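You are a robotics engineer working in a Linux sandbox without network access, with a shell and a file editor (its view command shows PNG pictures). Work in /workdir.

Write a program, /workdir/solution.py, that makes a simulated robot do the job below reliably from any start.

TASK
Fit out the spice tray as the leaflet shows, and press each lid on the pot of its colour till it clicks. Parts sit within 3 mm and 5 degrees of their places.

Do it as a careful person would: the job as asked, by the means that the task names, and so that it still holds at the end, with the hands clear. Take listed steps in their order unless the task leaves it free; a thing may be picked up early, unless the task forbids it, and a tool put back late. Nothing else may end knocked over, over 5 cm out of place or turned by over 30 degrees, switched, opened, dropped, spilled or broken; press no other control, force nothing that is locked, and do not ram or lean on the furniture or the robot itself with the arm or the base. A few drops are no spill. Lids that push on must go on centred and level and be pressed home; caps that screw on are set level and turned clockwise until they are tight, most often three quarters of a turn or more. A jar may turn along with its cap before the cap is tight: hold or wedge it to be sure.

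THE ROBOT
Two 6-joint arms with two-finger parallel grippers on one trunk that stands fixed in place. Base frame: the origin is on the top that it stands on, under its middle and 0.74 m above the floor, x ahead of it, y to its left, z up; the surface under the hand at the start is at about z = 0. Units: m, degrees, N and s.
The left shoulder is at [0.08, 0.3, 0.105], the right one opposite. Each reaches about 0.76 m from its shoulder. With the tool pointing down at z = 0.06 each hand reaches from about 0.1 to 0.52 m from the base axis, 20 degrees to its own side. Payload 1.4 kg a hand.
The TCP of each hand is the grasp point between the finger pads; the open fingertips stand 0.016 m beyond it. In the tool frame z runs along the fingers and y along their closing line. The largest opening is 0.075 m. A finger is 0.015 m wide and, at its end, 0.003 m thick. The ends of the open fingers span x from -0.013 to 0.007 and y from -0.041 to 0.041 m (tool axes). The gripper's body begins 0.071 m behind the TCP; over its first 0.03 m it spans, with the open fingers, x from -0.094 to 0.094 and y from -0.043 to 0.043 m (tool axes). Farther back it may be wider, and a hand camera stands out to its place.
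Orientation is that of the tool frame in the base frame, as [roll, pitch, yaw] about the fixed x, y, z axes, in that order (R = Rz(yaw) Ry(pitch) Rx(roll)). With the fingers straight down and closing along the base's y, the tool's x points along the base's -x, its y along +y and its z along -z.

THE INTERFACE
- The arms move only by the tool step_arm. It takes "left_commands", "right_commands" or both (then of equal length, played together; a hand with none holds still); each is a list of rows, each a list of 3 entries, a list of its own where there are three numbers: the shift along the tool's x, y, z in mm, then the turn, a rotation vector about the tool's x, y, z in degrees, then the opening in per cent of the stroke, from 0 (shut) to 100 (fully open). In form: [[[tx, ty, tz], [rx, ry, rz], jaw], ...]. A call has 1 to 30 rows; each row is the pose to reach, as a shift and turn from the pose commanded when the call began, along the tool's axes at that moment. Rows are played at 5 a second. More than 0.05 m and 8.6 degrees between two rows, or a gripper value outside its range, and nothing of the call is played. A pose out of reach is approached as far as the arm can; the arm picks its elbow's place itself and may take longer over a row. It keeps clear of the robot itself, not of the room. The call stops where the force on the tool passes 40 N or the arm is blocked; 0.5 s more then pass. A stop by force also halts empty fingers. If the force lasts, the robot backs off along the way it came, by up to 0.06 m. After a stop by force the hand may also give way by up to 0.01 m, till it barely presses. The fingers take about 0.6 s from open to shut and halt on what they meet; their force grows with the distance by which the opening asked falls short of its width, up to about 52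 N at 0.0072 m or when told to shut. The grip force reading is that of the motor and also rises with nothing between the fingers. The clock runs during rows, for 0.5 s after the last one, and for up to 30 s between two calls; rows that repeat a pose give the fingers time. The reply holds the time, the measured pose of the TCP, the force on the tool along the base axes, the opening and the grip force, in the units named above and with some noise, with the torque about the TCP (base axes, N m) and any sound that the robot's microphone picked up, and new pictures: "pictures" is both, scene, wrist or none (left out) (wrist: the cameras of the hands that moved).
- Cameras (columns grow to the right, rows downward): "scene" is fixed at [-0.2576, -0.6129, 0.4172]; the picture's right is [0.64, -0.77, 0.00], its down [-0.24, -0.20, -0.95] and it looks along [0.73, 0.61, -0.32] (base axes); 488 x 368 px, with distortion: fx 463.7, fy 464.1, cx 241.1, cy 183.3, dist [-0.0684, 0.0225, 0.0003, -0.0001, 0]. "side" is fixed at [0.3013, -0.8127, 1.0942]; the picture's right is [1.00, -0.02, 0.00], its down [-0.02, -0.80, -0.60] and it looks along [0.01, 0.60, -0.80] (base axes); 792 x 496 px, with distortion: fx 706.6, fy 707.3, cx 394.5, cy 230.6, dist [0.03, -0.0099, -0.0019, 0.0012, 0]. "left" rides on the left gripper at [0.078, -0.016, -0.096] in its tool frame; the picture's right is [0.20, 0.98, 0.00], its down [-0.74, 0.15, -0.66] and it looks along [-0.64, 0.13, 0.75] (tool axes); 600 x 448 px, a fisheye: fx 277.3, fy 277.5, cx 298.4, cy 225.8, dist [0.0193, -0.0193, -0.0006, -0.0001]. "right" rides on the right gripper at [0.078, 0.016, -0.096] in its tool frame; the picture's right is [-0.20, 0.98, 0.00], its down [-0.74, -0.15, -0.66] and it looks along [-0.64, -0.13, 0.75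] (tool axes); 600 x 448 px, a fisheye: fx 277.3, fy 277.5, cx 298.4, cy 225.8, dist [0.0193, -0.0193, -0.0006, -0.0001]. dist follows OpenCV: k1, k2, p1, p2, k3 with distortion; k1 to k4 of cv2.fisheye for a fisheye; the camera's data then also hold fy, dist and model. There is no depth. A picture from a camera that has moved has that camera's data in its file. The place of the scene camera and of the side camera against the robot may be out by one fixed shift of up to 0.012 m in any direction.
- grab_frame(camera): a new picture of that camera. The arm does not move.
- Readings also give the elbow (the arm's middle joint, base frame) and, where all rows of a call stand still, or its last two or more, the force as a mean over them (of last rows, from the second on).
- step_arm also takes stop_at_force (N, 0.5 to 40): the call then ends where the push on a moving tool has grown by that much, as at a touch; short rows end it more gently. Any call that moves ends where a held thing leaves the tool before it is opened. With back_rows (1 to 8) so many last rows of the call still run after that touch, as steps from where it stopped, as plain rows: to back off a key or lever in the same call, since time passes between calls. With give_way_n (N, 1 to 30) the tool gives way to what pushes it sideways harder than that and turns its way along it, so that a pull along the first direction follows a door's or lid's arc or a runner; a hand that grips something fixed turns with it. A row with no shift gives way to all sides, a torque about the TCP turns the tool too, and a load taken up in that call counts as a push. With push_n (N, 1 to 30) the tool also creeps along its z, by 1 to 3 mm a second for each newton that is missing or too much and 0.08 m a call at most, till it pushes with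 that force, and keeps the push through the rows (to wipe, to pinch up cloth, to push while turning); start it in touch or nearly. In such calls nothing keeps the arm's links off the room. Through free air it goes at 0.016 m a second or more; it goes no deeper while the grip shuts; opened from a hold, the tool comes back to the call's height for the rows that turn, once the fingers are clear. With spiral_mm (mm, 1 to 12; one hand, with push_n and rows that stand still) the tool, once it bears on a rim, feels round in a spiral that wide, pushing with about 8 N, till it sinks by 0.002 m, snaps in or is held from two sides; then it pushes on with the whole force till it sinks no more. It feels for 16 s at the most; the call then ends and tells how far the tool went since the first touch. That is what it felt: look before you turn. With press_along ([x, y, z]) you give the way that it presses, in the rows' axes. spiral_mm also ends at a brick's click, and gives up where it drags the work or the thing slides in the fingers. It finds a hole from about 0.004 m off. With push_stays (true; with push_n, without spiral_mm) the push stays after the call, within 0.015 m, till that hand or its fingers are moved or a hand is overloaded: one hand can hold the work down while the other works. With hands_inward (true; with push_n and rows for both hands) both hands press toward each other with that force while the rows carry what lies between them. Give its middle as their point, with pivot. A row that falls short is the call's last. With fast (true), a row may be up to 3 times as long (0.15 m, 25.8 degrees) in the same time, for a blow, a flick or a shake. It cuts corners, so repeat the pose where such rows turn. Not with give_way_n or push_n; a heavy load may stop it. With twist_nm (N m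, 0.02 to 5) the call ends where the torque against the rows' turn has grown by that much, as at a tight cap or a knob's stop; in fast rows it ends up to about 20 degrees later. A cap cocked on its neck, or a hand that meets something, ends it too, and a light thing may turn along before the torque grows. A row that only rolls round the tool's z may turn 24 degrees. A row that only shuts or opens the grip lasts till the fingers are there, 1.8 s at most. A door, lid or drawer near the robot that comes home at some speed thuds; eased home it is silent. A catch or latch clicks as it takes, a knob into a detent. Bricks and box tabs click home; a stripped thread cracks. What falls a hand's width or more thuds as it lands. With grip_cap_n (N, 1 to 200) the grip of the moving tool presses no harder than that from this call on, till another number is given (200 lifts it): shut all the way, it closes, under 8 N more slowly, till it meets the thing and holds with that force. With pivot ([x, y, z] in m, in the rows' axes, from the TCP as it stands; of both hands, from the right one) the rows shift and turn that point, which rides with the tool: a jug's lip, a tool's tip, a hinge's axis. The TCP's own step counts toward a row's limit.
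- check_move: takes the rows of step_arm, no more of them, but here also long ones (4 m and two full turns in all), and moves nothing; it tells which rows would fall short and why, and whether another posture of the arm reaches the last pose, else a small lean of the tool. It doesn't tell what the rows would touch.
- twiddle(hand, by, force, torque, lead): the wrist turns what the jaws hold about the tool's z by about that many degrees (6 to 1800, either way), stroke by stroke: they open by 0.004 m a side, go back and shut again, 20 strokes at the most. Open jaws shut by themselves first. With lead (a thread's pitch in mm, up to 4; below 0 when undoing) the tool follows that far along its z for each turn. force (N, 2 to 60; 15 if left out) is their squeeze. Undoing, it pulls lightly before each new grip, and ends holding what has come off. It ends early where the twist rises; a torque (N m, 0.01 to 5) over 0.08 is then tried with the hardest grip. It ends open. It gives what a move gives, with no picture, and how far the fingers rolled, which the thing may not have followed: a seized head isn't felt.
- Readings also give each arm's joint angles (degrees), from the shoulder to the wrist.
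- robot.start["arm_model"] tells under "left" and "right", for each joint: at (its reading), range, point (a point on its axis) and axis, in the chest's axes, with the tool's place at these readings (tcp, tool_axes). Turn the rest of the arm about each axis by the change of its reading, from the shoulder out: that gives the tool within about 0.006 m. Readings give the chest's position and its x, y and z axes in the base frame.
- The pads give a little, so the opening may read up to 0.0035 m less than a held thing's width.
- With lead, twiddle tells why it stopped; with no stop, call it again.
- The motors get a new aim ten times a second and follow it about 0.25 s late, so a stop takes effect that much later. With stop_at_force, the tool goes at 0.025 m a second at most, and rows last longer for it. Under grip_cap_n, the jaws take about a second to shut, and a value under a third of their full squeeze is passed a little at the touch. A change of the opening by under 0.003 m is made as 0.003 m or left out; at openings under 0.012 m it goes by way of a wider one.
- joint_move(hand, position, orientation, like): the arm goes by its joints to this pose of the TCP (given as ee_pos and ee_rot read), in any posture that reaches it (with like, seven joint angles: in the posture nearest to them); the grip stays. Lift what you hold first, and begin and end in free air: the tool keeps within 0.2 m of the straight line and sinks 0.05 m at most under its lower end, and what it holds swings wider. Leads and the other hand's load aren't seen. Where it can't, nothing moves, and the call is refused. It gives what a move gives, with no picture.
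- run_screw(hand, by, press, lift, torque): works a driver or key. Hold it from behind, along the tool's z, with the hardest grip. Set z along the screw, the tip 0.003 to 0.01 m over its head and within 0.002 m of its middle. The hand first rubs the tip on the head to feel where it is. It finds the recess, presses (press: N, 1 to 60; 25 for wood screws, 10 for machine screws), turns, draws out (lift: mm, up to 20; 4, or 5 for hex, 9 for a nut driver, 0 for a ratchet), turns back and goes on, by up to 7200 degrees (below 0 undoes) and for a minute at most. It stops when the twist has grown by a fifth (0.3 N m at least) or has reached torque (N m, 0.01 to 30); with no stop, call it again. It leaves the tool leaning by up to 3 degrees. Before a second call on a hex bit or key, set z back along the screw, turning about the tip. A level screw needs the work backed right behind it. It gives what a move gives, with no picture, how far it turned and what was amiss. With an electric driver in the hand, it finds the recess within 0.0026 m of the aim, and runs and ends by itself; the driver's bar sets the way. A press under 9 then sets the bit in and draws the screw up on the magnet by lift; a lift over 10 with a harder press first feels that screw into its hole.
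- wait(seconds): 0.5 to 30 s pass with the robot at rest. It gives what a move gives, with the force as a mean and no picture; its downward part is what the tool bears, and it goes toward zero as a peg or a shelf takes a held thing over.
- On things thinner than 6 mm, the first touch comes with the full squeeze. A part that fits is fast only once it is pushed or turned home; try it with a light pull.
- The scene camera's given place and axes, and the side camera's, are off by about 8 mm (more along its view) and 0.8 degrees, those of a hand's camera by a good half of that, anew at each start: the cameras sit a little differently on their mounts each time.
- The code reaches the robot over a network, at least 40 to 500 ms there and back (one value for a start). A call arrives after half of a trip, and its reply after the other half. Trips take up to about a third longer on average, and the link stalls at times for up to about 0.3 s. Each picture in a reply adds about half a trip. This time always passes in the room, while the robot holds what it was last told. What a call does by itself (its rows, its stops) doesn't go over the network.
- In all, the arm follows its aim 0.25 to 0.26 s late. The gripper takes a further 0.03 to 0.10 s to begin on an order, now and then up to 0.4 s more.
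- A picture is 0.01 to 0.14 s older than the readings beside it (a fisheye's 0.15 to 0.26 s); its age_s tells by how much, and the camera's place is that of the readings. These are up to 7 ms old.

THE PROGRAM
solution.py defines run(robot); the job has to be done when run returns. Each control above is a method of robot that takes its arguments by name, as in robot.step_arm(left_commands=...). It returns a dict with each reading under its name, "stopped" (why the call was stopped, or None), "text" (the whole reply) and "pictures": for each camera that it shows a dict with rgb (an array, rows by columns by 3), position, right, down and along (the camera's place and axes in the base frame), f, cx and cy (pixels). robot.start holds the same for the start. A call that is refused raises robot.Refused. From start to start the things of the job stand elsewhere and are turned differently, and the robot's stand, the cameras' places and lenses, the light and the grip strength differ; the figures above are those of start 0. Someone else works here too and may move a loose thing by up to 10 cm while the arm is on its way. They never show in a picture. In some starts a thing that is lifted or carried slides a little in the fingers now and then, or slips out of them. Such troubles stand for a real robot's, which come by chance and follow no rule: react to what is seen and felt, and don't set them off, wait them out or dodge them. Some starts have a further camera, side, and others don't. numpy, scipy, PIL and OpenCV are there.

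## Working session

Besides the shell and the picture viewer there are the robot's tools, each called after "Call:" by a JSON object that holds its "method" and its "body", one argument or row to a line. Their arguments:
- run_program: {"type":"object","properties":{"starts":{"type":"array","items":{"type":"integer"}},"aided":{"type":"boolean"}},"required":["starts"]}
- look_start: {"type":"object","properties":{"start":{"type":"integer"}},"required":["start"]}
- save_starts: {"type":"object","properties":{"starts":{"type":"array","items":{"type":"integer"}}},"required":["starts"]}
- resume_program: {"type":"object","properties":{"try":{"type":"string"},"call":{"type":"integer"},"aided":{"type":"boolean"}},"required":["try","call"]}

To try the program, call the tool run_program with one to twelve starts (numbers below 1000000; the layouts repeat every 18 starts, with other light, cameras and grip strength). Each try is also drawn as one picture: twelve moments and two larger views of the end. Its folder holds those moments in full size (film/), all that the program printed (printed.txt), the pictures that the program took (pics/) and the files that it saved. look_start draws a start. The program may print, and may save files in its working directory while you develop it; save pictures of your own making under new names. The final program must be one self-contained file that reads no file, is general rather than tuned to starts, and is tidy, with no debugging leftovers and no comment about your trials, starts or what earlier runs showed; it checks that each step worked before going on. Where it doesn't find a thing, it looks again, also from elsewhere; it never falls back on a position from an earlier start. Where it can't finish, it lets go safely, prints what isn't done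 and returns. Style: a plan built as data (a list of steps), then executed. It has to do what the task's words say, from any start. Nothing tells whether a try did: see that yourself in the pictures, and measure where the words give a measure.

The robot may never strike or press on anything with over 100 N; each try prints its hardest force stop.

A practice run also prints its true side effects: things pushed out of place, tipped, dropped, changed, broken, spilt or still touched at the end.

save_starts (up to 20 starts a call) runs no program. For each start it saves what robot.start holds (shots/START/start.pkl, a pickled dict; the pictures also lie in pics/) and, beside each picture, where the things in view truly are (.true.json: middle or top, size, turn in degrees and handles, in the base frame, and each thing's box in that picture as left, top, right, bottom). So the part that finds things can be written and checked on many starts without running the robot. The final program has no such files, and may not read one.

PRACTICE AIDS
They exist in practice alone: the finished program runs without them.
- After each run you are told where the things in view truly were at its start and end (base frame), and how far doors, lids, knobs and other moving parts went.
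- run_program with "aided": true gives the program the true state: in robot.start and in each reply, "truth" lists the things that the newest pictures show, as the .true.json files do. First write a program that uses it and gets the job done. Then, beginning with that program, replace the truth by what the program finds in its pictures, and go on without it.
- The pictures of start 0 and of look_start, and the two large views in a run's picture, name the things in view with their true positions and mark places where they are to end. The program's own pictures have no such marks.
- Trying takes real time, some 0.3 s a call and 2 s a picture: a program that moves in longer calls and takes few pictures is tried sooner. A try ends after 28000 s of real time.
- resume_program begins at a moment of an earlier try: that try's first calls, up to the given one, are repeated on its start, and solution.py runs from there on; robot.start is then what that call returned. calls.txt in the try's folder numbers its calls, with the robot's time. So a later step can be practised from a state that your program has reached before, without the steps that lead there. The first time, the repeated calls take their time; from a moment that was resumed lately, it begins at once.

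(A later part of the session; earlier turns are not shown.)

```bash
cd /workdir; cat src/i_skills.py
```

```text
# ---------------------------------------------------------------- moving parts

DIRECT_COST = 12        # the cost above which a part is first stood up on a free spot


def lift(arm, height=HOVER, opening=None):
    """Raise the hand straight up, or else back it off along its fingers; return the view."""
    pose = shift(height * Z) @ arm.pose
    if arm.margin(pose) < 0:
        pose = arm.pose @ shift(-height * Z)
    return arm.go(pose, opening=opening, look=True)


def approach(bench, grasp):
    """Bring the open hand to just short of a grasp; return the view from there."""
    return bench.travel(grasp.arm, grasp.pose @ grasp.hold @ shift(-HOVER * Z), grasp.opening)


def grip(bench, part, grasp, view):
    """Go on to shut the fingers on a part, steering by the camera."""
    arm, pose = grasp.arm, grasp.pose
    for height in (15 * MM, 0):
        if not bench.confirm(part, view):
            raise Setback(f"the {part.name} is not where it was")
        pose = nearest_spin(part, part.pose, pose)
        change = to_step(inverse(grasp.pose) @ pose)
        if norm(change[:3]) > 18 * MM or norm(change[3:]) > 12 * DEG:
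            raise Setback(f"the {part.name} lies otherwise than it seemed")
        if height:
            view = arm.go(pose @ grasp.hold @ shift(-height * Z), look=True)
    arm.settle(pose @ grasp.hold, 1.5 * MM, PINCH)
    if arm.error_to(pose @ grasp.hold) > 7 * MM:
        raise Setback(f"the hand does not get to the {part.name}")
    arm.load, arm.grip, arm.span = part, between_pads(part, inverse(arm.pose) @ pose), grasp.width
    part.merit = 0
    arm.squeeze(0)
    LOG("grasp miss", md(to_step(arm.grip @ grasp.hold)), "width", arm.width, arm.read("grip_force"))
    if not arm.holds():
        release(arm)
        raise Setback(f"the fingers missed the {part.name}")


def take(bench, part, grasp):
    """Pick a part up; return the arm that holds it."""
    part.tried.append(grasp.pose @ grasp.hold)
    grip(bench, part, grasp, approach(bench, grasp))
    if not bench.confirm_load(lift(grasp.arm)):
        raise Setback(f"the {part.name} is not in the hand")
    return grasp.arm


def release(arm):
    arm.squeeze(release_width(max(arm.span, arm.width)))
    arm.load.pose = arm.pose @ arm.grip
    arm.load = None


def surroundings(bench, part):
    """The things that the hand has to come close to in the tray, and all the others."""
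    close = [bench.tray] + [other for other in bench.parts if other.placed and not other.round]
    return close, bench.known(part, *close)


def goals_of(bench, step):
    poses = bench.tray.pose @ step.place @ spins(step.part, 36)
    return poses, np.zeros(len(poses))


def set_aside(bench, arm):
    """Put the held part down on a free spot, as nearly upright as the hold allows."""
    part, others = arm.load, bench.known(arm.load)
    goals = resting_goals(bench.arms, part, others)
    (cost,), (goal,) = best_puts(arm, part, inverse(arm.grip)[None], arm.span, goals, [], others)
    LOG("aside", cost, origin(goal) / MM, tilt_of(goal) / DEG)
    if cost == np.inf:
        raise Setback(f"there is no way to put the {part.name} down")
    if not bench.confirm_load(bench.travel(arm, shift(HOVER * Z) @ goal @ inverse(arm.grip))) and not arm.holds():
        raise Setback(f"the {part.name} has slipped")
    arm.go(goal @ inverse(arm.grip), pace=0.3)
    arm.go(arm.loaded(arm.target, -1.5 * Z, part.centre), gain=0, pace=0.3)
    release(arm)
    arm.go(arm.pose @ shift(-HOVER * Z), opening=STROKE)
    part.merit = 0 if part.round else SURE


def fetch(bench, step):
    """Get a part into a hand that can bring it to its place; stand it elsewhere first if need be."""
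    part = step.part
    for _ in range(4):
        if part.merit < SURE:
            bench.find(part)
        close, others = surroundings(bench, part)
        grasp = best_grasp(bench.arms, part, goals_of(bench, step), close, others, True)
        LOG("plan", part.name, grasp and (grasp.arm.side, round(grasp.cost, 1)))
        if grasp and grasp.cost < DIRECT_COST:
            return take(bench, part, grasp)
        task = bench.arms, part, resting_goals(bench.arms, part, close + others), [], close + others, False
        detour = best_grasp(*task) or best_grasp(*task, leeway=8 * MM)
        LOG("detour", part.name, detour and (detour.arm.side, round(detour.cost, 1), detour.width, detour.opening))
        if not detour:
            break
        set_aside(bench, take(bench, part, detour))
    part.merit = 0
    raise Setback(f"the {part.name} cannot be grasped")


def bring(bench, step):
    """Hold a part over its place; return the arm and the place, turned as suits the hold."""
    arm = next((arm for arm in bench.arms if arm.load is step.part), None) or fetch(bench, step)
    (cost,), (goal,) = best_puts(arm, step.part, inverse(arm.grip)[None], arm.span,
                                 goals_of(bench, step), *surroundings(bench, step.part))
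    LOG("put", cost)
    if cost == np.inf:
        set_aside(bench, arm)
        raise Setback(f"the {step.part.name} is not held as it has to be")
    place = inverse(bench.tray.pose) @ goal
    measure(bench, bench.travel(arm, shift((HOVER + 5 * MM) * Z) @ goal @ inverse(arm.grip)), place)
    return arm, place


def check_tray(bench, view):
    if not bench.confirm_tray(view):
        raise Setback("the tray is not where it was")


def measure(bench, view, place):
    """The pose of the held part against its place, from views that show both."""
    check_tray(bench, view)
    if not bench.confirm_load(view, *[bench.testimony()] if bench.witness else []):
        raise Setback(f"the {view.arm.load.name} has slipped")
    miss = inverse(bench.tray.pose @ place) @ view.arm.load.pose
    LOG("measure", md(to_step(miss)), "F", view.arm.read("contact_force"))
    return miss


def over(bench, arm, place, height):
    """The tool's pose that has the held part at a height over its place."""
    return bench.tray.pose @ place @ shift(height * Z) @ inverse(arm.grip)


def steer(bench, arm, place, height):
    """Move the held part to a height over its place; return the view from there."""
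    view = arm.go(over(bench, arm, place, height), look=True, pace=0.3)
    measure(bench, view, place)
    return view


def align(bench, arm, place, height, tolerance):
    """Hold the part still at a height over its place, as the camera shows it."""
    for _ in range(4):
        arm.settle(over(bench, arm, place, height), 0.7 * tolerance, origin(arm.grip))
        miss = origin(measure(bench, arm.look(), place)) - height * Z
        if norm(miss * [1, 1, 0.5]) < tolerance:
            break


def press(arm, pose, force, pace=0.2):
    """Push the held part straight down with a force; the pose is the tool's where it comes to bear."""
    arm.go(arm.loaded(pose, -force * Z, origin(pose @ shift(PINCH))), gain=0, pace=pace)
    LOG("press", force, arm.read("contact_force"), "snap" in arm.reply["text"], md(to_step(inverse(pose) @ arm.pose)))


def leave(bench, arm, place):
    """Let the held part go at its place, and return the view from above it."""
    part = arm.load
    arm.ease()
    release(arm)
    view = lift(arm)
    part.pose = bench.tray.pose @ place
    return view


def miss_of(bench, part, view, place):
    """How far a part that stands in the tray is from its place, in the tray's axes."""
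    check_tray(bench, view)
    part.pose = bench.tray.pose @ beside(bench, part, place)
    if not bench.confirm_placed(part, view):
        raise Setback(f"the {part.name} is not seen in its place")
    miss = origin(beside(bench, part, place) - place)
    LOG("MISS", part.name, miss / MM, view.arm.read("contact_force"))
    return miss


def beside(bench, part, place):
    """A place in the tray, shifted level to where a part is."""
    return shift(origin(inverse(bench.tray.pose) @ part.pose - place) * [1, 1, 0]) @ place


# ---------------------------------------------------------------- dividers

CREEP = 0.03
RIM = TRAY_TOP - TRAY_FLOOR
FLUSH = 2.2 * MM        # how far an end of a divider may stand proud


def ends_of(divider):
    """The lower corners of a divider: the near one, and the far one under the hand's camera."""
    return divider.corners[:, 0].max() * np.array([-X, X])


def thread(bench, arm, place):
    """Slide the held divider's far end into its groove, then swing the near end into its own."""
    ends = ends_of(arm.load)

    def slanted(ahead, far, near, sway=0.0, swing=0.0):
        """The tool's pose with the lower corners so far over the rim (all in mm)."""
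        corner = shift(ends[1] + RIM * Z + np.array([ahead, sway, far]) * MM)
        angles = np.arcsin(np.array([-swing, near - far]) * MM / norm(2 * ends[1]))
        return (bench.tray.pose @ place @ corner @ turn(Z, angles[0]) @ turn(Y, angles[1])
                @ shift(ends[0]) @ inverse(arm.grip))

    def move(*poses, gain=0.0, pace=2 * CREEP):
        """Move, and return how far the near and the far corner are from their grooves' mouths (mm)."""
        miss = measure(bench, arm.go(*poses, look=True, gain=gain, pace=pace), place)
        near, far = (carry(miss, ends) - ends - RIM * Z) / MM
        far[0] -= far[2] * miss[0, 2]
        LOG("CORNERS near", near, "far", far)
        return near, far

    near, far = move(slanted(-10, 8, 28), gain=1, pace=0.3)
    sway, swing = 7, 0
    for _ in range(18):
        if far[2] > -2 or far[0] > 2.5:         # the far end is not down inside the tray
            arm.go(shift(8 * MM * Z) @ arm.target, slanted(-10, 8, 28), gain=0, pace=0.3)
            near, far = move(slanted(-10, -7, 15), gain=1, pace=0.3)
            swing = 0
        elif far[0] < -5.5:                     # it has not reached the wall
            near, far = move(slanted(2, -7, 15), gain=0.7)
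        elif far[0] < -2:                       # it bears on the wall beside the groove
            sway = min(sway + 3, 22)
            near, far = move(slanted(2, -7, 15, -np.sign(far[1]) * sway), slanted(2, -7, 15), pace=CREEP)
        elif near[2] > 7:                       # it is in, and the near end is still high
            near, far = move(slanted(5, -8, 3), pace=0.3)
        elif near[2] > -2.5:                    # the near end hovers over the rim or bears on it
            swing = np.clip(swing - near[1] - 3 * np.sign(near[1]) * (near[2] < 1), -10, 10)
            near, far = move(slanted(5, -13, -5, 0, swing))
        else:
            arm.go(slanted(0, -12, -12), gain=0, pace=0.1)
            return
    raise Setback(f"the {arm.load.name} does not find its grooves")


def slot(bench, step):
    """Set a divider into its grooves and slide it down."""
    if step.part.placed:
        return
    arm, place = bring(bench, step)
    bench.post_witness(arm, bench.tray.pose @ place)
    thread(bench, arm, place)
    step.part.placed = True
    for force in (2, 3, 5):
        press(arm, over(bench, arm, place, 0), force, 0.1)
        if carry(measure(bench, arm.look(), place), ends_of(step.part))[:, 2].max() < FLUSH:
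            break
        arm.go(*scattered(arm.target, 8 * MM)[::-1], gain=0, pace=0.2)
    leave(bench, arm, place)


def poke(bench, part, spot):
    """Press with shut fingers on a part's upper edge, at a pose given in the tray's frame."""
    tools = (spot @ spins(part, 2)[:, None] @ turn(Y, np.arange(-30, 31, 10) * DEG)
             @ FINGERS_DOWN @ shift(-FINGERTIP)).reshape(1, -1, 4, 4)
    plans = [(arm, *best_poses(arm, bench.tray.pose @ shift(4 * MM * Z) @ tools, HOVER * Z, 0,
                               *surroundings(bench, part))) for arm in bench.arms]
    arm, _, (choice,) = min(plans, key=score_of)
    tool = tools[0, choice]
    check_tray(bench, bench.travel(arm, bench.tray.pose @ shift(HOVER * Z) @ tool, 0))
    arm.settle(bench.tray.pose @ shift(5 * MM * Z) @ tool, 1 * MM, FINGERTIP)
    press(arm, bench.tray.pose @ tool, 8, 0.1)
    arm.ease()
    lift(arm)
    return arm


def tamp(bench, step):
    """See from the side that a divider is fully down, and press on its higher end till it is."""
    part, worker = step.part, bench.arms[0]
    for _ in range(8):
        home = bench.tray.pose @ step.place
        if not bench.witness:
            bench.park(worker)
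            bench.post_witness(worker, home)
        pose, support = refit([bench.testimony()], part, home @ shift(np.outer((0, 5, 12, 20), MM * Z)),
                              (0.3, 0.1, 4, 0.1, 3, 0.1), bench.known(part), home)
        heights = carry(inverse(home) @ pose, ends_of(part))[:, 2]
        LOG("HEIGHTS", heights / MM, support)
        if support < 0.3:
            raise Setback(f"the {part.name} is not seen in its grooves")
        if heights.max() < FLUSH:
            part.pose = home
            return
        share = np.clip((heights[1] - heights[0]) / (4 * MM), -0.6, 0.6)
        worker = poke(bench, part, inverse(bench.tray.pose) @ pose @ shift(share * ends_of(part)[1] + RIM * Z))
    raise Setback(f"the {part.name} does not go fully down")


# ---------------------------------------------------------------- pots and lids

def centre(bench, arm, place, home):
    """Let the held pot bear on the floor, and shift it till it stands in the middle of its cell."""
    part = arm.load
    for _ in range(5):
        press(arm, home, 2)
        view = arm.look()
        if norm(miss_of(bench, part, view, place)) < 1.3 * MM:
            break
        arm.grip = inverse(view.tool) @ part.pose
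        arm.ease()
        arm.settle(over(bench, arm, place, 2 * MM), 0.8 * MM, origin(arm.grip), gain=0)
        home = shift(-2 * MM * Z) @ arm.target


def inspect(bench, pot):
    """Look from several sides whether a pot that was let go stands in its cell."""
    views = bench.look_at(bench.nearest_arm(pot.centre), pot.centre, 0.18)
    if not any(bench.confirm_tray(view) and bench.confirm_placed(pot, view) for view in views):
        pot.placed = False
        raise Setback(f"the {pot.name} does not stand in its cell")


def stand(bench, step):
    """Lower a pot into the middle of its cell."""
    pot = step.part
    if pot.placed:
        return inspect(bench, pot)
    arm, place = bring(bench, step)
    for height in (RIM + 3 * MM, 12 * MM):
        steer(bench, arm, place, height)
    arm.settle(over(bench, arm, place, 3 * MM), 1 * MM, origin(arm.grip))
    pot.placed = True
    centre(bench, arm, place, shift(-3 * MM * Z) @ arm.target)
    miss_of(bench, pot, leave(bench, arm, place), place)


def clings(bench, arm, pot, home):
    """Pull the held lid up a little, and tell whether the pot comes along."""
    view = arm.go(home, shift(12 * MM * Z) @ home, look=True, gain=0, pace=0.3)
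    measure(bench, view, np.eye(4))
    hanging, standing = (
        refit([view], pot, [pose], (1, 1, 1, 1, 1, 1), bench.known(pot))[1]
        for pose in (arm.load.pose @ shift((PLUG_DEPTH - POT_HEIGHT) * Z), pot.pose))
    arm.go(home, gain=0, pace=0.2)
    return hanging > standing


def cap(bench, step):
    """Set a lid on its pot and press it till it clicks."""
    lid, pot = step.part, step.base
    if lid.placed:
        return
    arm, place = bring(bench, step)
    bench.confirm_placed(pot, steer(bench, arm, place, 28 * MM))    # in some holds the lid hides it
    seat = beside(bench, pot, place)
    steer(bench, arm, seat, 16 * MM)
    align(bench, arm, seat, PLUG_DEPTH + 3 * MM, 1.2 * MM)
    home = shift(-(PLUG_DEPTH + 3 * MM) * Z) @ arm.target
    press(arm, home, 2, 0.1)
    if abs(measure(bench, arm.look(), seat)[2, 3]) > 0.75 * PLUG_DEPTH:
        raise Setback(f"the {lid.name} has not gone into its pot")
    for force in (21, 28, 35):
        press(arm, home, force)
        if "snap" in arm.reply["text"]:
            break
    else:
        if not clings(bench, arm, pot, home):
            raise Setback(f"the {lid.name} has not clicked")
    lid.placed, pot.pose = True, bench.tray.pose @ shift((PLUG_DEPTH - POT_HEIGHT) * Z) @ place
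    centre(bench, arm, place, home)
    leave(bench, arm, place)


def trim(bench, step):
    """See that a capped pot stands in the middle of its cell, and shift it there if it does not."""
    lid = step.part
    grasp = best_grasp(bench.arms, lid, goals_of(bench, step), *surroundings(bench, lid), True)
    if not grasp:
        raise Setback(f"the {lid.name} cannot be reached")
    arm, view = grasp.arm, approach(bench, grasp)
    place = nearest_spin(lid, step.place, inverse(bench.tray.pose) @ grasp.pose)
    for _ in range(3):
        if norm(miss_of(bench, lid, view, place)) < 1.9 * MM:
            return
        grip(bench, lid, grasp, view)
        centre(bench, arm, place, arm.target)
        view = leave(bench, arm, place)
    raise Setback(f"the {step.base.name} is not in the middle of its cell")


# ---------------------------------------------------------------- setbacks

def recover(bench, afresh):
    """Get the hands up and clear, note a part that has left them as lost, and see to the tray.

    Afresh, a held part is put down, so that it is taken with a new hold.
    """
    bench.witness = None
    for arm in bench.arms:
        arm.ease()
        if arm.load:
            arm.squeeze(0)
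            if arm.width < 1.5 * MM or arm.load.placed:
                release(arm)
        view = lift(arm) if origin(arm.pose)[2] < 0.1 else arm.look()
        if arm.load and (not bench.confirm_load(view) or afresh):
            set_aside(bench, arm)
    if bench.tray.pose is not None and bench.tray.merit < TRAY_SEEN:
        bench.find_tray()


def withdraw(bench):
    """Put down what the hands still hold, and park them."""
    for arm in bench.arms:
        if arm.load:
            set_aside(bench, arm)
        bench.park(arm)
```

```bash
cd /workdir; cat src/j_plan.py
```

```text
# ---------------------------------------------------------------- the job

TRIES = 6


@dataclass
class Step:
    skill: callable
    part: Thing
    place: np.ndarray       # the part's pose in the tray's frame
    base: Thing = None      # the pot that a lid goes on


def make_plan():
    """The steps of the leaflet, in its order."""
    dividers = [Step(slot, make_divider("long divider"), shift(TRAY_FLOOR * Z))]
    dividers += [Step(slot, make_divider("short divider"),
                      shift([x * CELL_PITCH, 0, TRAY_FLOOR]) @ turn(Z, 90 * DEG)) for x in (0.5, -0.5)]
    pots = [Step(stand, make_pot(colour), shift([x * CELL_PITCH, y * CELL_PITCH, TRAY_FLOOR]))
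            for colour, y, x in zip(COLOURS, *grid((0.5, -0.5), (1, 0, -1)))]
    lids = [Step(cap, make_lid(pot.part.colour), pot.place @ shift((POT_HEIGHT - PLUG_DEPTH) * Z), pot.part)
            for pot in pots]
    dividers = [step for divider in dividers for step in (divider, replace(divider, skill=tamp))]
    return dividers + pots + lids + [replace(lid, skill=trim) for lid in lids]


def persist(bench, action, *arguments):
    """Do an action; after a setback, recover and do it again.  Tell whether it got done."""
    for attempt in range(TRIES):
        try:
            if attempt:
                recover(bench, afresh=attempt == TRIES // 2)
            action(bench, *arguments)
            return True
        except (Setback, bench.robot.Refused) as setback:
            print(f"setback: {setback}")
            LOG("SETBACK", setback)
    return False


def run(robot):
    plan = make_plan()
    bench = Bench(robot, list(dict.fromkeys(step.part for step in plan)))
    if persist(bench, Bench.survey):
        MARK(bench, plan)
        while plan and persist(bench, plan[0].skill, plan[0]):
            plan.pop(0)
            MARK(bench, plan)
    undone = ", ".join(f"{step.skill.__name__} the {step.part.name}" for step in plan)
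    print(f"not done: {undone}" if plan else "all steps are done")
    persist(bench, withdraw)
```

```bash
cd /workdir; cat src/a_geometry.py src/b_shapes.py
```

```text
"""Fit out the spice tray: dividers, pots and lids, in the order of the leaflet.

The hands' cameras find every part by fitting solid models to the pictures.  Each
camera is calibrated against its own fingertips and each arm against the tray, and
the last centimetres of every move are steered by what the camera shows.
Lengths are in metres and angles in radians unless a name or a comment says otherwise.
"""
from dataclasses import dataclass, replace
from operator import itemgetter

import cv2
import numpy as np
from scipy.optimize import least_squares
from scipy.spatial.transform import Rotation

MM = 1e-3
DEG = np.pi / 180
X, Y, Z = np.eye(3)
score_of = itemgetter(1)


class Setback(Exception):
    """A step did not work out; it may be tried again."""


# ---------------------------------------------------------------- poses
# A pose is a 4 x 4 matrix.  All helpers also take stacks of them.

def norm(v):
    return np.linalg.norm(v, axis=-1)


def unit(v):
    return v / (norm(v)[..., None] + 1e-12)


def dot(a, b):
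    return (a * b).sum(-1)


def square_to(vector, axis):
    """The part of a vector that is square to an axis."""
    return vector - axis * dot(vector, axis)[..., None]


def shift(offset):
    offset = np.asarray(offset, float)
    pose = np.zeros(offset.shape[:-1] + (4, 4)) + np.eye(4)
    pose[..., :3, 3] = offset
    return pose


def turn(axis, angle, centre=(0, 0, 0)):
    """The turn by an angle about the line through a centre."""
    vector = np.asarray(axis) * np.asarray(angle, float)[..., None]
    pose = np.zeros(vector.shape[:-1] + (4, 4)) + np.eye(4)
    matrices = Rotation.from_rotvec(vector.reshape(-1, 3)).as_matrix()
    pose[..., :3, :3] = matrices.reshape(vector.shape + (3,))
    return shift(centre) @ pose @ shift(-np.asarray(centre))


def inverse(pose):
    return np.linalg.inv(pose)


def origin(pose):
    return pose[..., :3, 3]


def rotate(pose, vector):
    return (pose[..., :3, :3] @ np.asarray(vector, float)[..., None])[..., 0]


def carry(pose, points):
    """Points (n x 3) of a pose's frame, in the outer frame."""
    return points @ np.swapaxes(pose[..., :3, :3], -1, -2) + origin(pose)[..., None, :]


def frame(axes, position):
    pose = shift(position)
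    pose[:3, :3] = Rotation.from_matrix(axes).as_matrix()
    return pose


def from_step(step):
    """The pose for a shift and a rotation vector, six numbers in all."""
    return shift(step[:3]) @ turn(step[3:], 1.0)


def to_step(pose):
    return np.r_[origin(pose), Rotation.from_matrix(pose[:3, :3]).as_rotvec()]


def blend(start, end, share):
    """The pose a share of the straight way from start to end."""
    return start @ from_step(share * to_step(inverse(start) @ end))


def angle_about(axis, a, b):
    return np.arctan2(dot(axis, np.cross(a, b)), dot(a, b) - dot(a, axis) * dot(b, axis))


def tilt_of(pose):
    return np.arccos(np.clip(pose[..., 2, 2], -1, 1))


def heading(vector):
    return np.arctan2(vector[..., 1], vector[..., 0])


def grid(*axes):
    """All combinations of the given values, as one flat array for each argument."""
    return [a.ravel() for a in np.meshgrid(*axes, indexing="ij")]


FINGERS_DOWN = turn(Y, np.pi)


# ---------------------------------------------------------------- kinematics

class Chain:
    """Closed-form kinematics of an arm: a swivel, three parallel hinges and a wrist."""

    def __init__(self, start, side):
        model = start["arm_model"][side]
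        chest = frame(np.array(start["chest axes"]).T, start["chest position"])
        used = [i for i, (low, high) in enumerate(model["range"]) if high > low]
        self.rest = np.radians(model["at"])[used]
        self.range = np.radians(model["range"])[used]
        points = carry(chest, np.array(model["point"])[used])
        axes = unit(rotate(chest, np.array(model["axis"])[used]))
        self.tool = chest @ frame(np.array(model["tool_axes"]).T, model["tcp"])
        # The model's figures are rounded: square them up, so that the closed form is exact.
        hinge = unit(square_to(axes[1], axes[0]))
        bend = unit(square_to(axes[4], hinge))
        self.axes = np.array([axes[0], hinge, hinge, hinge, bend, unit(square_to(axes[5], bend))])
        points[4:] = points[4] + bend * dot(points[5] - points[4], bend)
        self.points = points[0] + square_to(points - points[0], hinge)
        self.base, self.wrist = self.points[0] * [1, 1, 0], self.points[4]
        straight = self.rest[2] - angle_about(self.axes[1], *np.diff(self.points[1:4], axis=0))
        self.range[2, 0] = max(self.range[2, 0], straight + 10 * DEG)

    def link(self, joints, count):
        """How the part of the arm behind so many joints has moved from its rest."""
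        pose = np.eye(4)
        for i in range(count):
            pose = pose @ turn(self.axes[i], joints[..., i] - self.rest[i], self.points[i])
        return pose

    def forward(self, joints):
        return self.link(joints, 6) @ self.tool

    def solve(self, pose):
        """The joint angles for a pose; beyond reach, the elbow's are out of range."""
        swivel, hinge, _, _, bend, roll = self.axes
        shoulder, elbow, cuff = self.points[1:4]
        motion = pose @ inverse(self.tool)
        wrist = rotate(motion, self.wrist) + origin(motion)
        first = angle_about(swivel, self.wrist - self.base, wrist - self.base)
        motion = turn(swivel, -first, self.base) @ motion
        wrist = rotate(motion, self.wrist) + origin(motion)
        pointing = rotate(motion, roll)
        fifth = (np.arcsin(np.clip(dot(pointing, hinge), -1, 1)) - np.arcsin(dot(roll, hinge))
                 ) * np.sign(dot(np.cross(bend, roll), hinge))
        pitch = angle_about(hinge, roll, pointing)
        sixth = angle_about(roll, rotate(inverse(motion), hinge), rotate(turn(bend, -fifth), hinge))
        span = wrist - rotate(turn(hinge, pitch), self.wrist - cuff) - shoulder
        upper, fore = elbow - shoulder, cuff - elbow
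        cosine = (norm(span) ** 2 - norm(upper) ** 2 - norm(fore) ** 2) / (
            2 * norm(upper) * norm(fore))
        third = np.arccos(np.clip(cosine, -1, 1)) - angle_about(hinge, upper, fore)
        second = angle_about(hinge, upper + rotate(turn(hinge, third), fore), span)
        fourth = pitch - second - third
        return self.rest + np.stack([first, second, third, fourth, fifth, sixth], -1)

    def margin(self, joints):
        """How far the nearest joint is from its end."""
        return np.minimum(joints - self.range[:, 0], self.range[:, 1] - joints).min(-1)


# ---------------------------------------------------------------- solids
# Solids are given in mm.  Each tells where rays hit it, where its edges and faces lie
# and how far points are from it.

def spaced(low, high, step):
    """The middles of equal pieces of a range, each about a step long."""
    count = max(1, round((high - low) / step))
    return low + (np.arange(count) + 0.5) * (high - low) / count


class Block:
    def __init__(self, material, *ranges):
        self.material = material
        self.low, self.high = np.sort(ranges).T * MM

    def hit(self, eye, rays):
        """The depth at which each ray enters, and through which kind of face."""
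        ends = np.array([self.low - eye, self.high - eye])[:, None] / (rays + 1e-12)
        near, far = ends.min(0), ends.max(0)
        depth = near.max(-1)
        return np.where((depth > 0) & (depth < far.min(-1)), depth, FAR), near.argmax(-1)

    def edges(self, eye, step):
        """Points on the edges, with the edges' directions."""
        for axis in range(3):
            values = list(zip(self.low, self.high))
            values[axis] = spaced(*values[axis], step)
            points = np.stack(grid(*values), -1)
            yield points, np.eye(3)[axis] + 0 * points

    def faces(self, step):
        """Points on the faces, with normals as long as the areas that they stand for."""
        size = self.high - self.low
        for axis in range(3):
            for level, sign in ((self.low[axis], -1), (self.high[axis], 1)):
                values = [spaced(low, high, step) for low, high in zip(self.low, self.high)]
                values[axis] = [level]
                points = np.stack(grid(*values), -1)
                area = size.prod() / size[axis] / len(points)
                yield points, sign * area * np.eye(3)[axis] + 0 * points

    def distance(self, points):
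        beyond = np.maximum(self.low - points, points - self.high)
        return norm(np.maximum(beyond, 0)) + np.minimum(beyond.max(-1), 0)


class Tube:
    """An upright cylinder, maybe hollow.  A blunt upper edge shows only as an outline."""

    def __init__(self, material, radii, heights, blunt=False):
        self.material, self.blunt = material, blunt
        self.inner, self.outer = np.array(radii) * MM
        self.bottom, self.top = np.array(heights) * MM

    def hit(self, eye, rays):
        def crossings(radius):
            square = dot(rays[:, :2], rays[:, :2]) + 1e-12
            middle = -rays[:, :2] @ eye[:2] / square
            gap = middle ** 2 - (eye[:2] @ eye[:2] - radius ** 2) / square
            half = np.sqrt(abs(gap)) * np.sign(gap)
            return middle - half, middle + half

        caps = (np.array([[self.bottom], [self.top]]) - eye[2]) / (rays[:, 2] + 1e-12)
        wall_in, wall_out = crossings(self.outer)
        bore_in, bore_out = crossings(self.inner)
        depth = np.maximum(caps.min(0), wall_in)
        in_bore = (bore_in < depth) & (depth < bore_out)
        face = np.where(in_bore, 1, np.where(wall_in < depth, 2, 0))
        depth = np.where(in_bore, bore_out, depth)
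        return np.where((depth > 0) & (depth < np.minimum(caps.max(0), wall_out)), depth, FAR), face

    @staticmethod
    def circle(radius, step):
        angles = spaced(0, 2 * np.pi, min(step / radius, 0.8))
        return np.stack([np.cos(angles), np.sin(angles), 0 * angles], -1)

    def edges(self, eye, step):
        for radius in filter(None, (self.inner, self.outer)):
            spokes = self.circle(radius, step)
            shown = spokes[spokes @ eye < radius] if self.blunt else spokes
            yield radius * spokes + self.bottom * Z, np.cross(Z, spokes)
            yield radius * shown + self.top * Z, np.cross(Z, shown)
        if norm(eye[:2]) > self.outer:
            aside = np.arccos(self.outer / norm(eye[:2]))
            angles, heights = grid(heading(eye) + np.array([-aside, aside]),
                                   spaced(self.bottom, self.top, step))
            points = np.stack([self.outer * np.cos(angles), self.outer * np.sin(angles), heights], -1)
            yield points, Z + 0 * points

    def faces(self, step):
        spokes = self.circle(self.outer, step)
        heights = spaced(self.bottom, self.top, step)
        area = 2 * np.pi * self.outer * (self.top - self.bottom) / len(spokes) / len(heights)
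        for height in heights:
            yield self.outer * spokes + height * Z, area * spokes
        radii = spaced(self.inner, self.outer, step)
        for radius in radii:
            spokes = self.circle(radius, step)
            area = 2 * np.pi * radius * (self.outer - self.inner) / len(spokes) / len(radii)
            for height, sign in ((self.bottom, -1), (self.top, 1)):
                yield radius * spokes + height * Z, sign * area * Z + 0 * spokes

    def distance(self, points):
        beyond = np.stack([norm(points[..., :2]) - self.outer,
                           np.maximum(self.bottom - points[..., 2], points[..., 2] - self.top)], -1)
        return norm(np.maximum(beyond, 0)) + np.minimum(beyond.max(-1), 0)


class Thing:
    """A rigid thing.  Its frame lies in the middle of its underside, with z up.

    The solids show it as it is; the hull is a plainer form without hollows.
    """

    def __init__(self, kind, colour, solids, hull, step):
        self.kind, self.colour, self.solids, self.hull = kind, colour, solids, hull
        self.round = isinstance(hull[0], Tube)
        self.name = f"{colour} {kind}" if colour in COLOURS else kind
        self.step = step * MM
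        self.pose, self.merit, self.placed = None, 0.0, False
        self.tried = []         # the tool's poses in earlier attempts to take it
        self.skin = []
        for solid in hull:
            points, normals = map(np.concatenate, zip(*solid.faces(2.5 * self.step)))
            bare = self.distance(points + 0.2 * MM * unit(normals)) > 0
            self.skin.append((solid.material, points[bare], normals[bare]))
        self.corners = np.concatenate([points for solid in hull
                                       for points, _ in solid.edges(Z, 2.5 * self.step)])
        self.middle = (self.corners.min(0) + self.corners.max(0)) / 2
        self.radius = norm(self.corners - self.middle).max()

    @property
    def centre(self):
        return origin(self.pose @ shift(self.middle))

    def distance(self, points):
        return np.min([solid.distance(points) for solid in self.hull], 0)

    def lowest(self, poses):
        return carry(poses, self.corners)[..., 2].min(-1)

    def rested(self, poses, level):
        """The poses, raised or lowered till the thing rests on a level."""
        return shift(Z * (level - self.lowest(poses))[..., None]) @ poses

    def cast(self, eye, rays):
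        """For rays in the thing's frame: the depth, the material and the kind of face met."""
        depths, faces = map(np.array, zip(*(solid.hit(eye, rays) for solid in self.solids)))
        first, each = depths.argmin(0), np.arange(len(rays))
        materials = np.array([MATERIALS.index(solid.material) for solid in self.solids])
        met = depths[first, each] < FAR
        return depths[first, each], np.where(met, materials[first], 0), faces[first, each] * met


# ---------------------------------------------------------------- the parts

FAR = 9.0
COLOURS = ("green", "yellow", "red", "black", "orange", "blue")
MATERIALS = ("unknown", "wood", "hollow", "tray", "contents", "paper", "board", "hand") + COLOURS
BOARD_TOP = 18 * MM
TRAY_FLOOR = 8 * MM
TRAY_TOP = 36 * MM
CELL_PITCH = 56 * MM
POT_HEIGHT = 42 * MM
PLUG_DEPTH = 5 * MM     # how far a closed lid reaches into its pot


def make_tray():
    solids = [Block("tray", (-86, 86), (-58, 58), (1, 8.3))]
    hull = [Block("contents", (-82, 82), (-54, 54), (0, 36))]
    for s in (-1, 1):
        hull += [Block("tray", (-91, 91), (s * 54, s * 63), (0, 36)),
                 Block("tray", (s * 82, s * 91), (-54, 54), (0, 36))]
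        solids += [Block("tray", (-91, 91), (s * 58, s * 63), (1, 36)),
                   Block("tray", (s * 86, s * 91), (-58, 58), (1, 36))]
        solids += [Block("tray", span, (s * 54, s * 58), (8, 36))
                   for span in ((-86, -30.3), (-25.7, 25.7), (30.3, 86))]
        solids += [Block("tray", (s * 82, s * 86), span, (8, 36))
                   for span in ((-54, -2.3), (2.3, 54))]
    return Thing("tray", "tray", solids, hull, 5)


def make_divider(kind):
    if kind == "long divider":
        half, whole, notched = 85.5, (0, 14), (14, 28)
        spans = ((-half, -30.3), (-25.7, 25.7), (30.3, half))
    else:
        half, whole, notched = 57.5, (14, 28), (0, 14)
        spans = ((-half, -2.3), (2.3, half))
    solids = [Block("wood", (-half, half), (-2, 2), whole)]
    solids += [Block("wood", span, (-2, 2), notched) for span in spans]
    return Thing(kind, "wood", solids, [Block("wood", (-half, half), (-2, 2), (0, 28))], 2.5)


def make_pot(colour):
    rim = Tube("wood", (17.65, 21.8), (35, 42))
    solids = [rim, Tube(colour, (17.8, 21.8), (0.8, 35)), Tube(colour, (0, 17.8), (0.8, 2)),
              Tube("hollow", (17.64, 17.8), (2, 41.99)), Tube("hollow", (0, 17.8), (2, 4))]
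    hull = [rim, Tube(colour, (0, 21.8), (0, 35)), Tube("hollow", (0, 17.65), (35, 42))]
    return Thing("pot", colour, solids, hull, 2.5)


def make_lid(colour):
    solids = [Tube("wood", (0, 17.3), (0, 6)), Tube(colour, (0, 22.1), (6, 9.6), blunt=True),
              Tube(colour, (0, 7.2), (9.6, 22.4), blunt=True)]
    return Thing("lid", colour, solids, solids, 2)


def make_board(depth):
    slab = [Block("board", (-depth / 2, depth / 2), (-121, 121), (0, 18))]
    return Thing("board", "board", slab, slab, 8)


def make_leaflet():
    sheet = [Block("paper", (-210, 210), (-3, 3), (0, 300))]
    return Thing("leaflet", "paper", sheet, sheet, 12)


def make_post(position, height):
    """The foot of an arm or of the trunk, with a column up to a height in mm."""
    column = [Tube("hand", (0, 55), (0, 100)), Tube("hand", (0, 30), (100, height))]
    post = Thing("post", "hand", column, column, 10)
    post.pose = shift(position)
    return post


def make_plate(position):
    """The plate on which an arm stands."""
    slab = [Block("hand", (-42, 42), (-106, 106), (0, 10))]
    plate = Thing("plate", "hand", slab, slab, 10)
    plate.pose = shift(position)
    return plate
```

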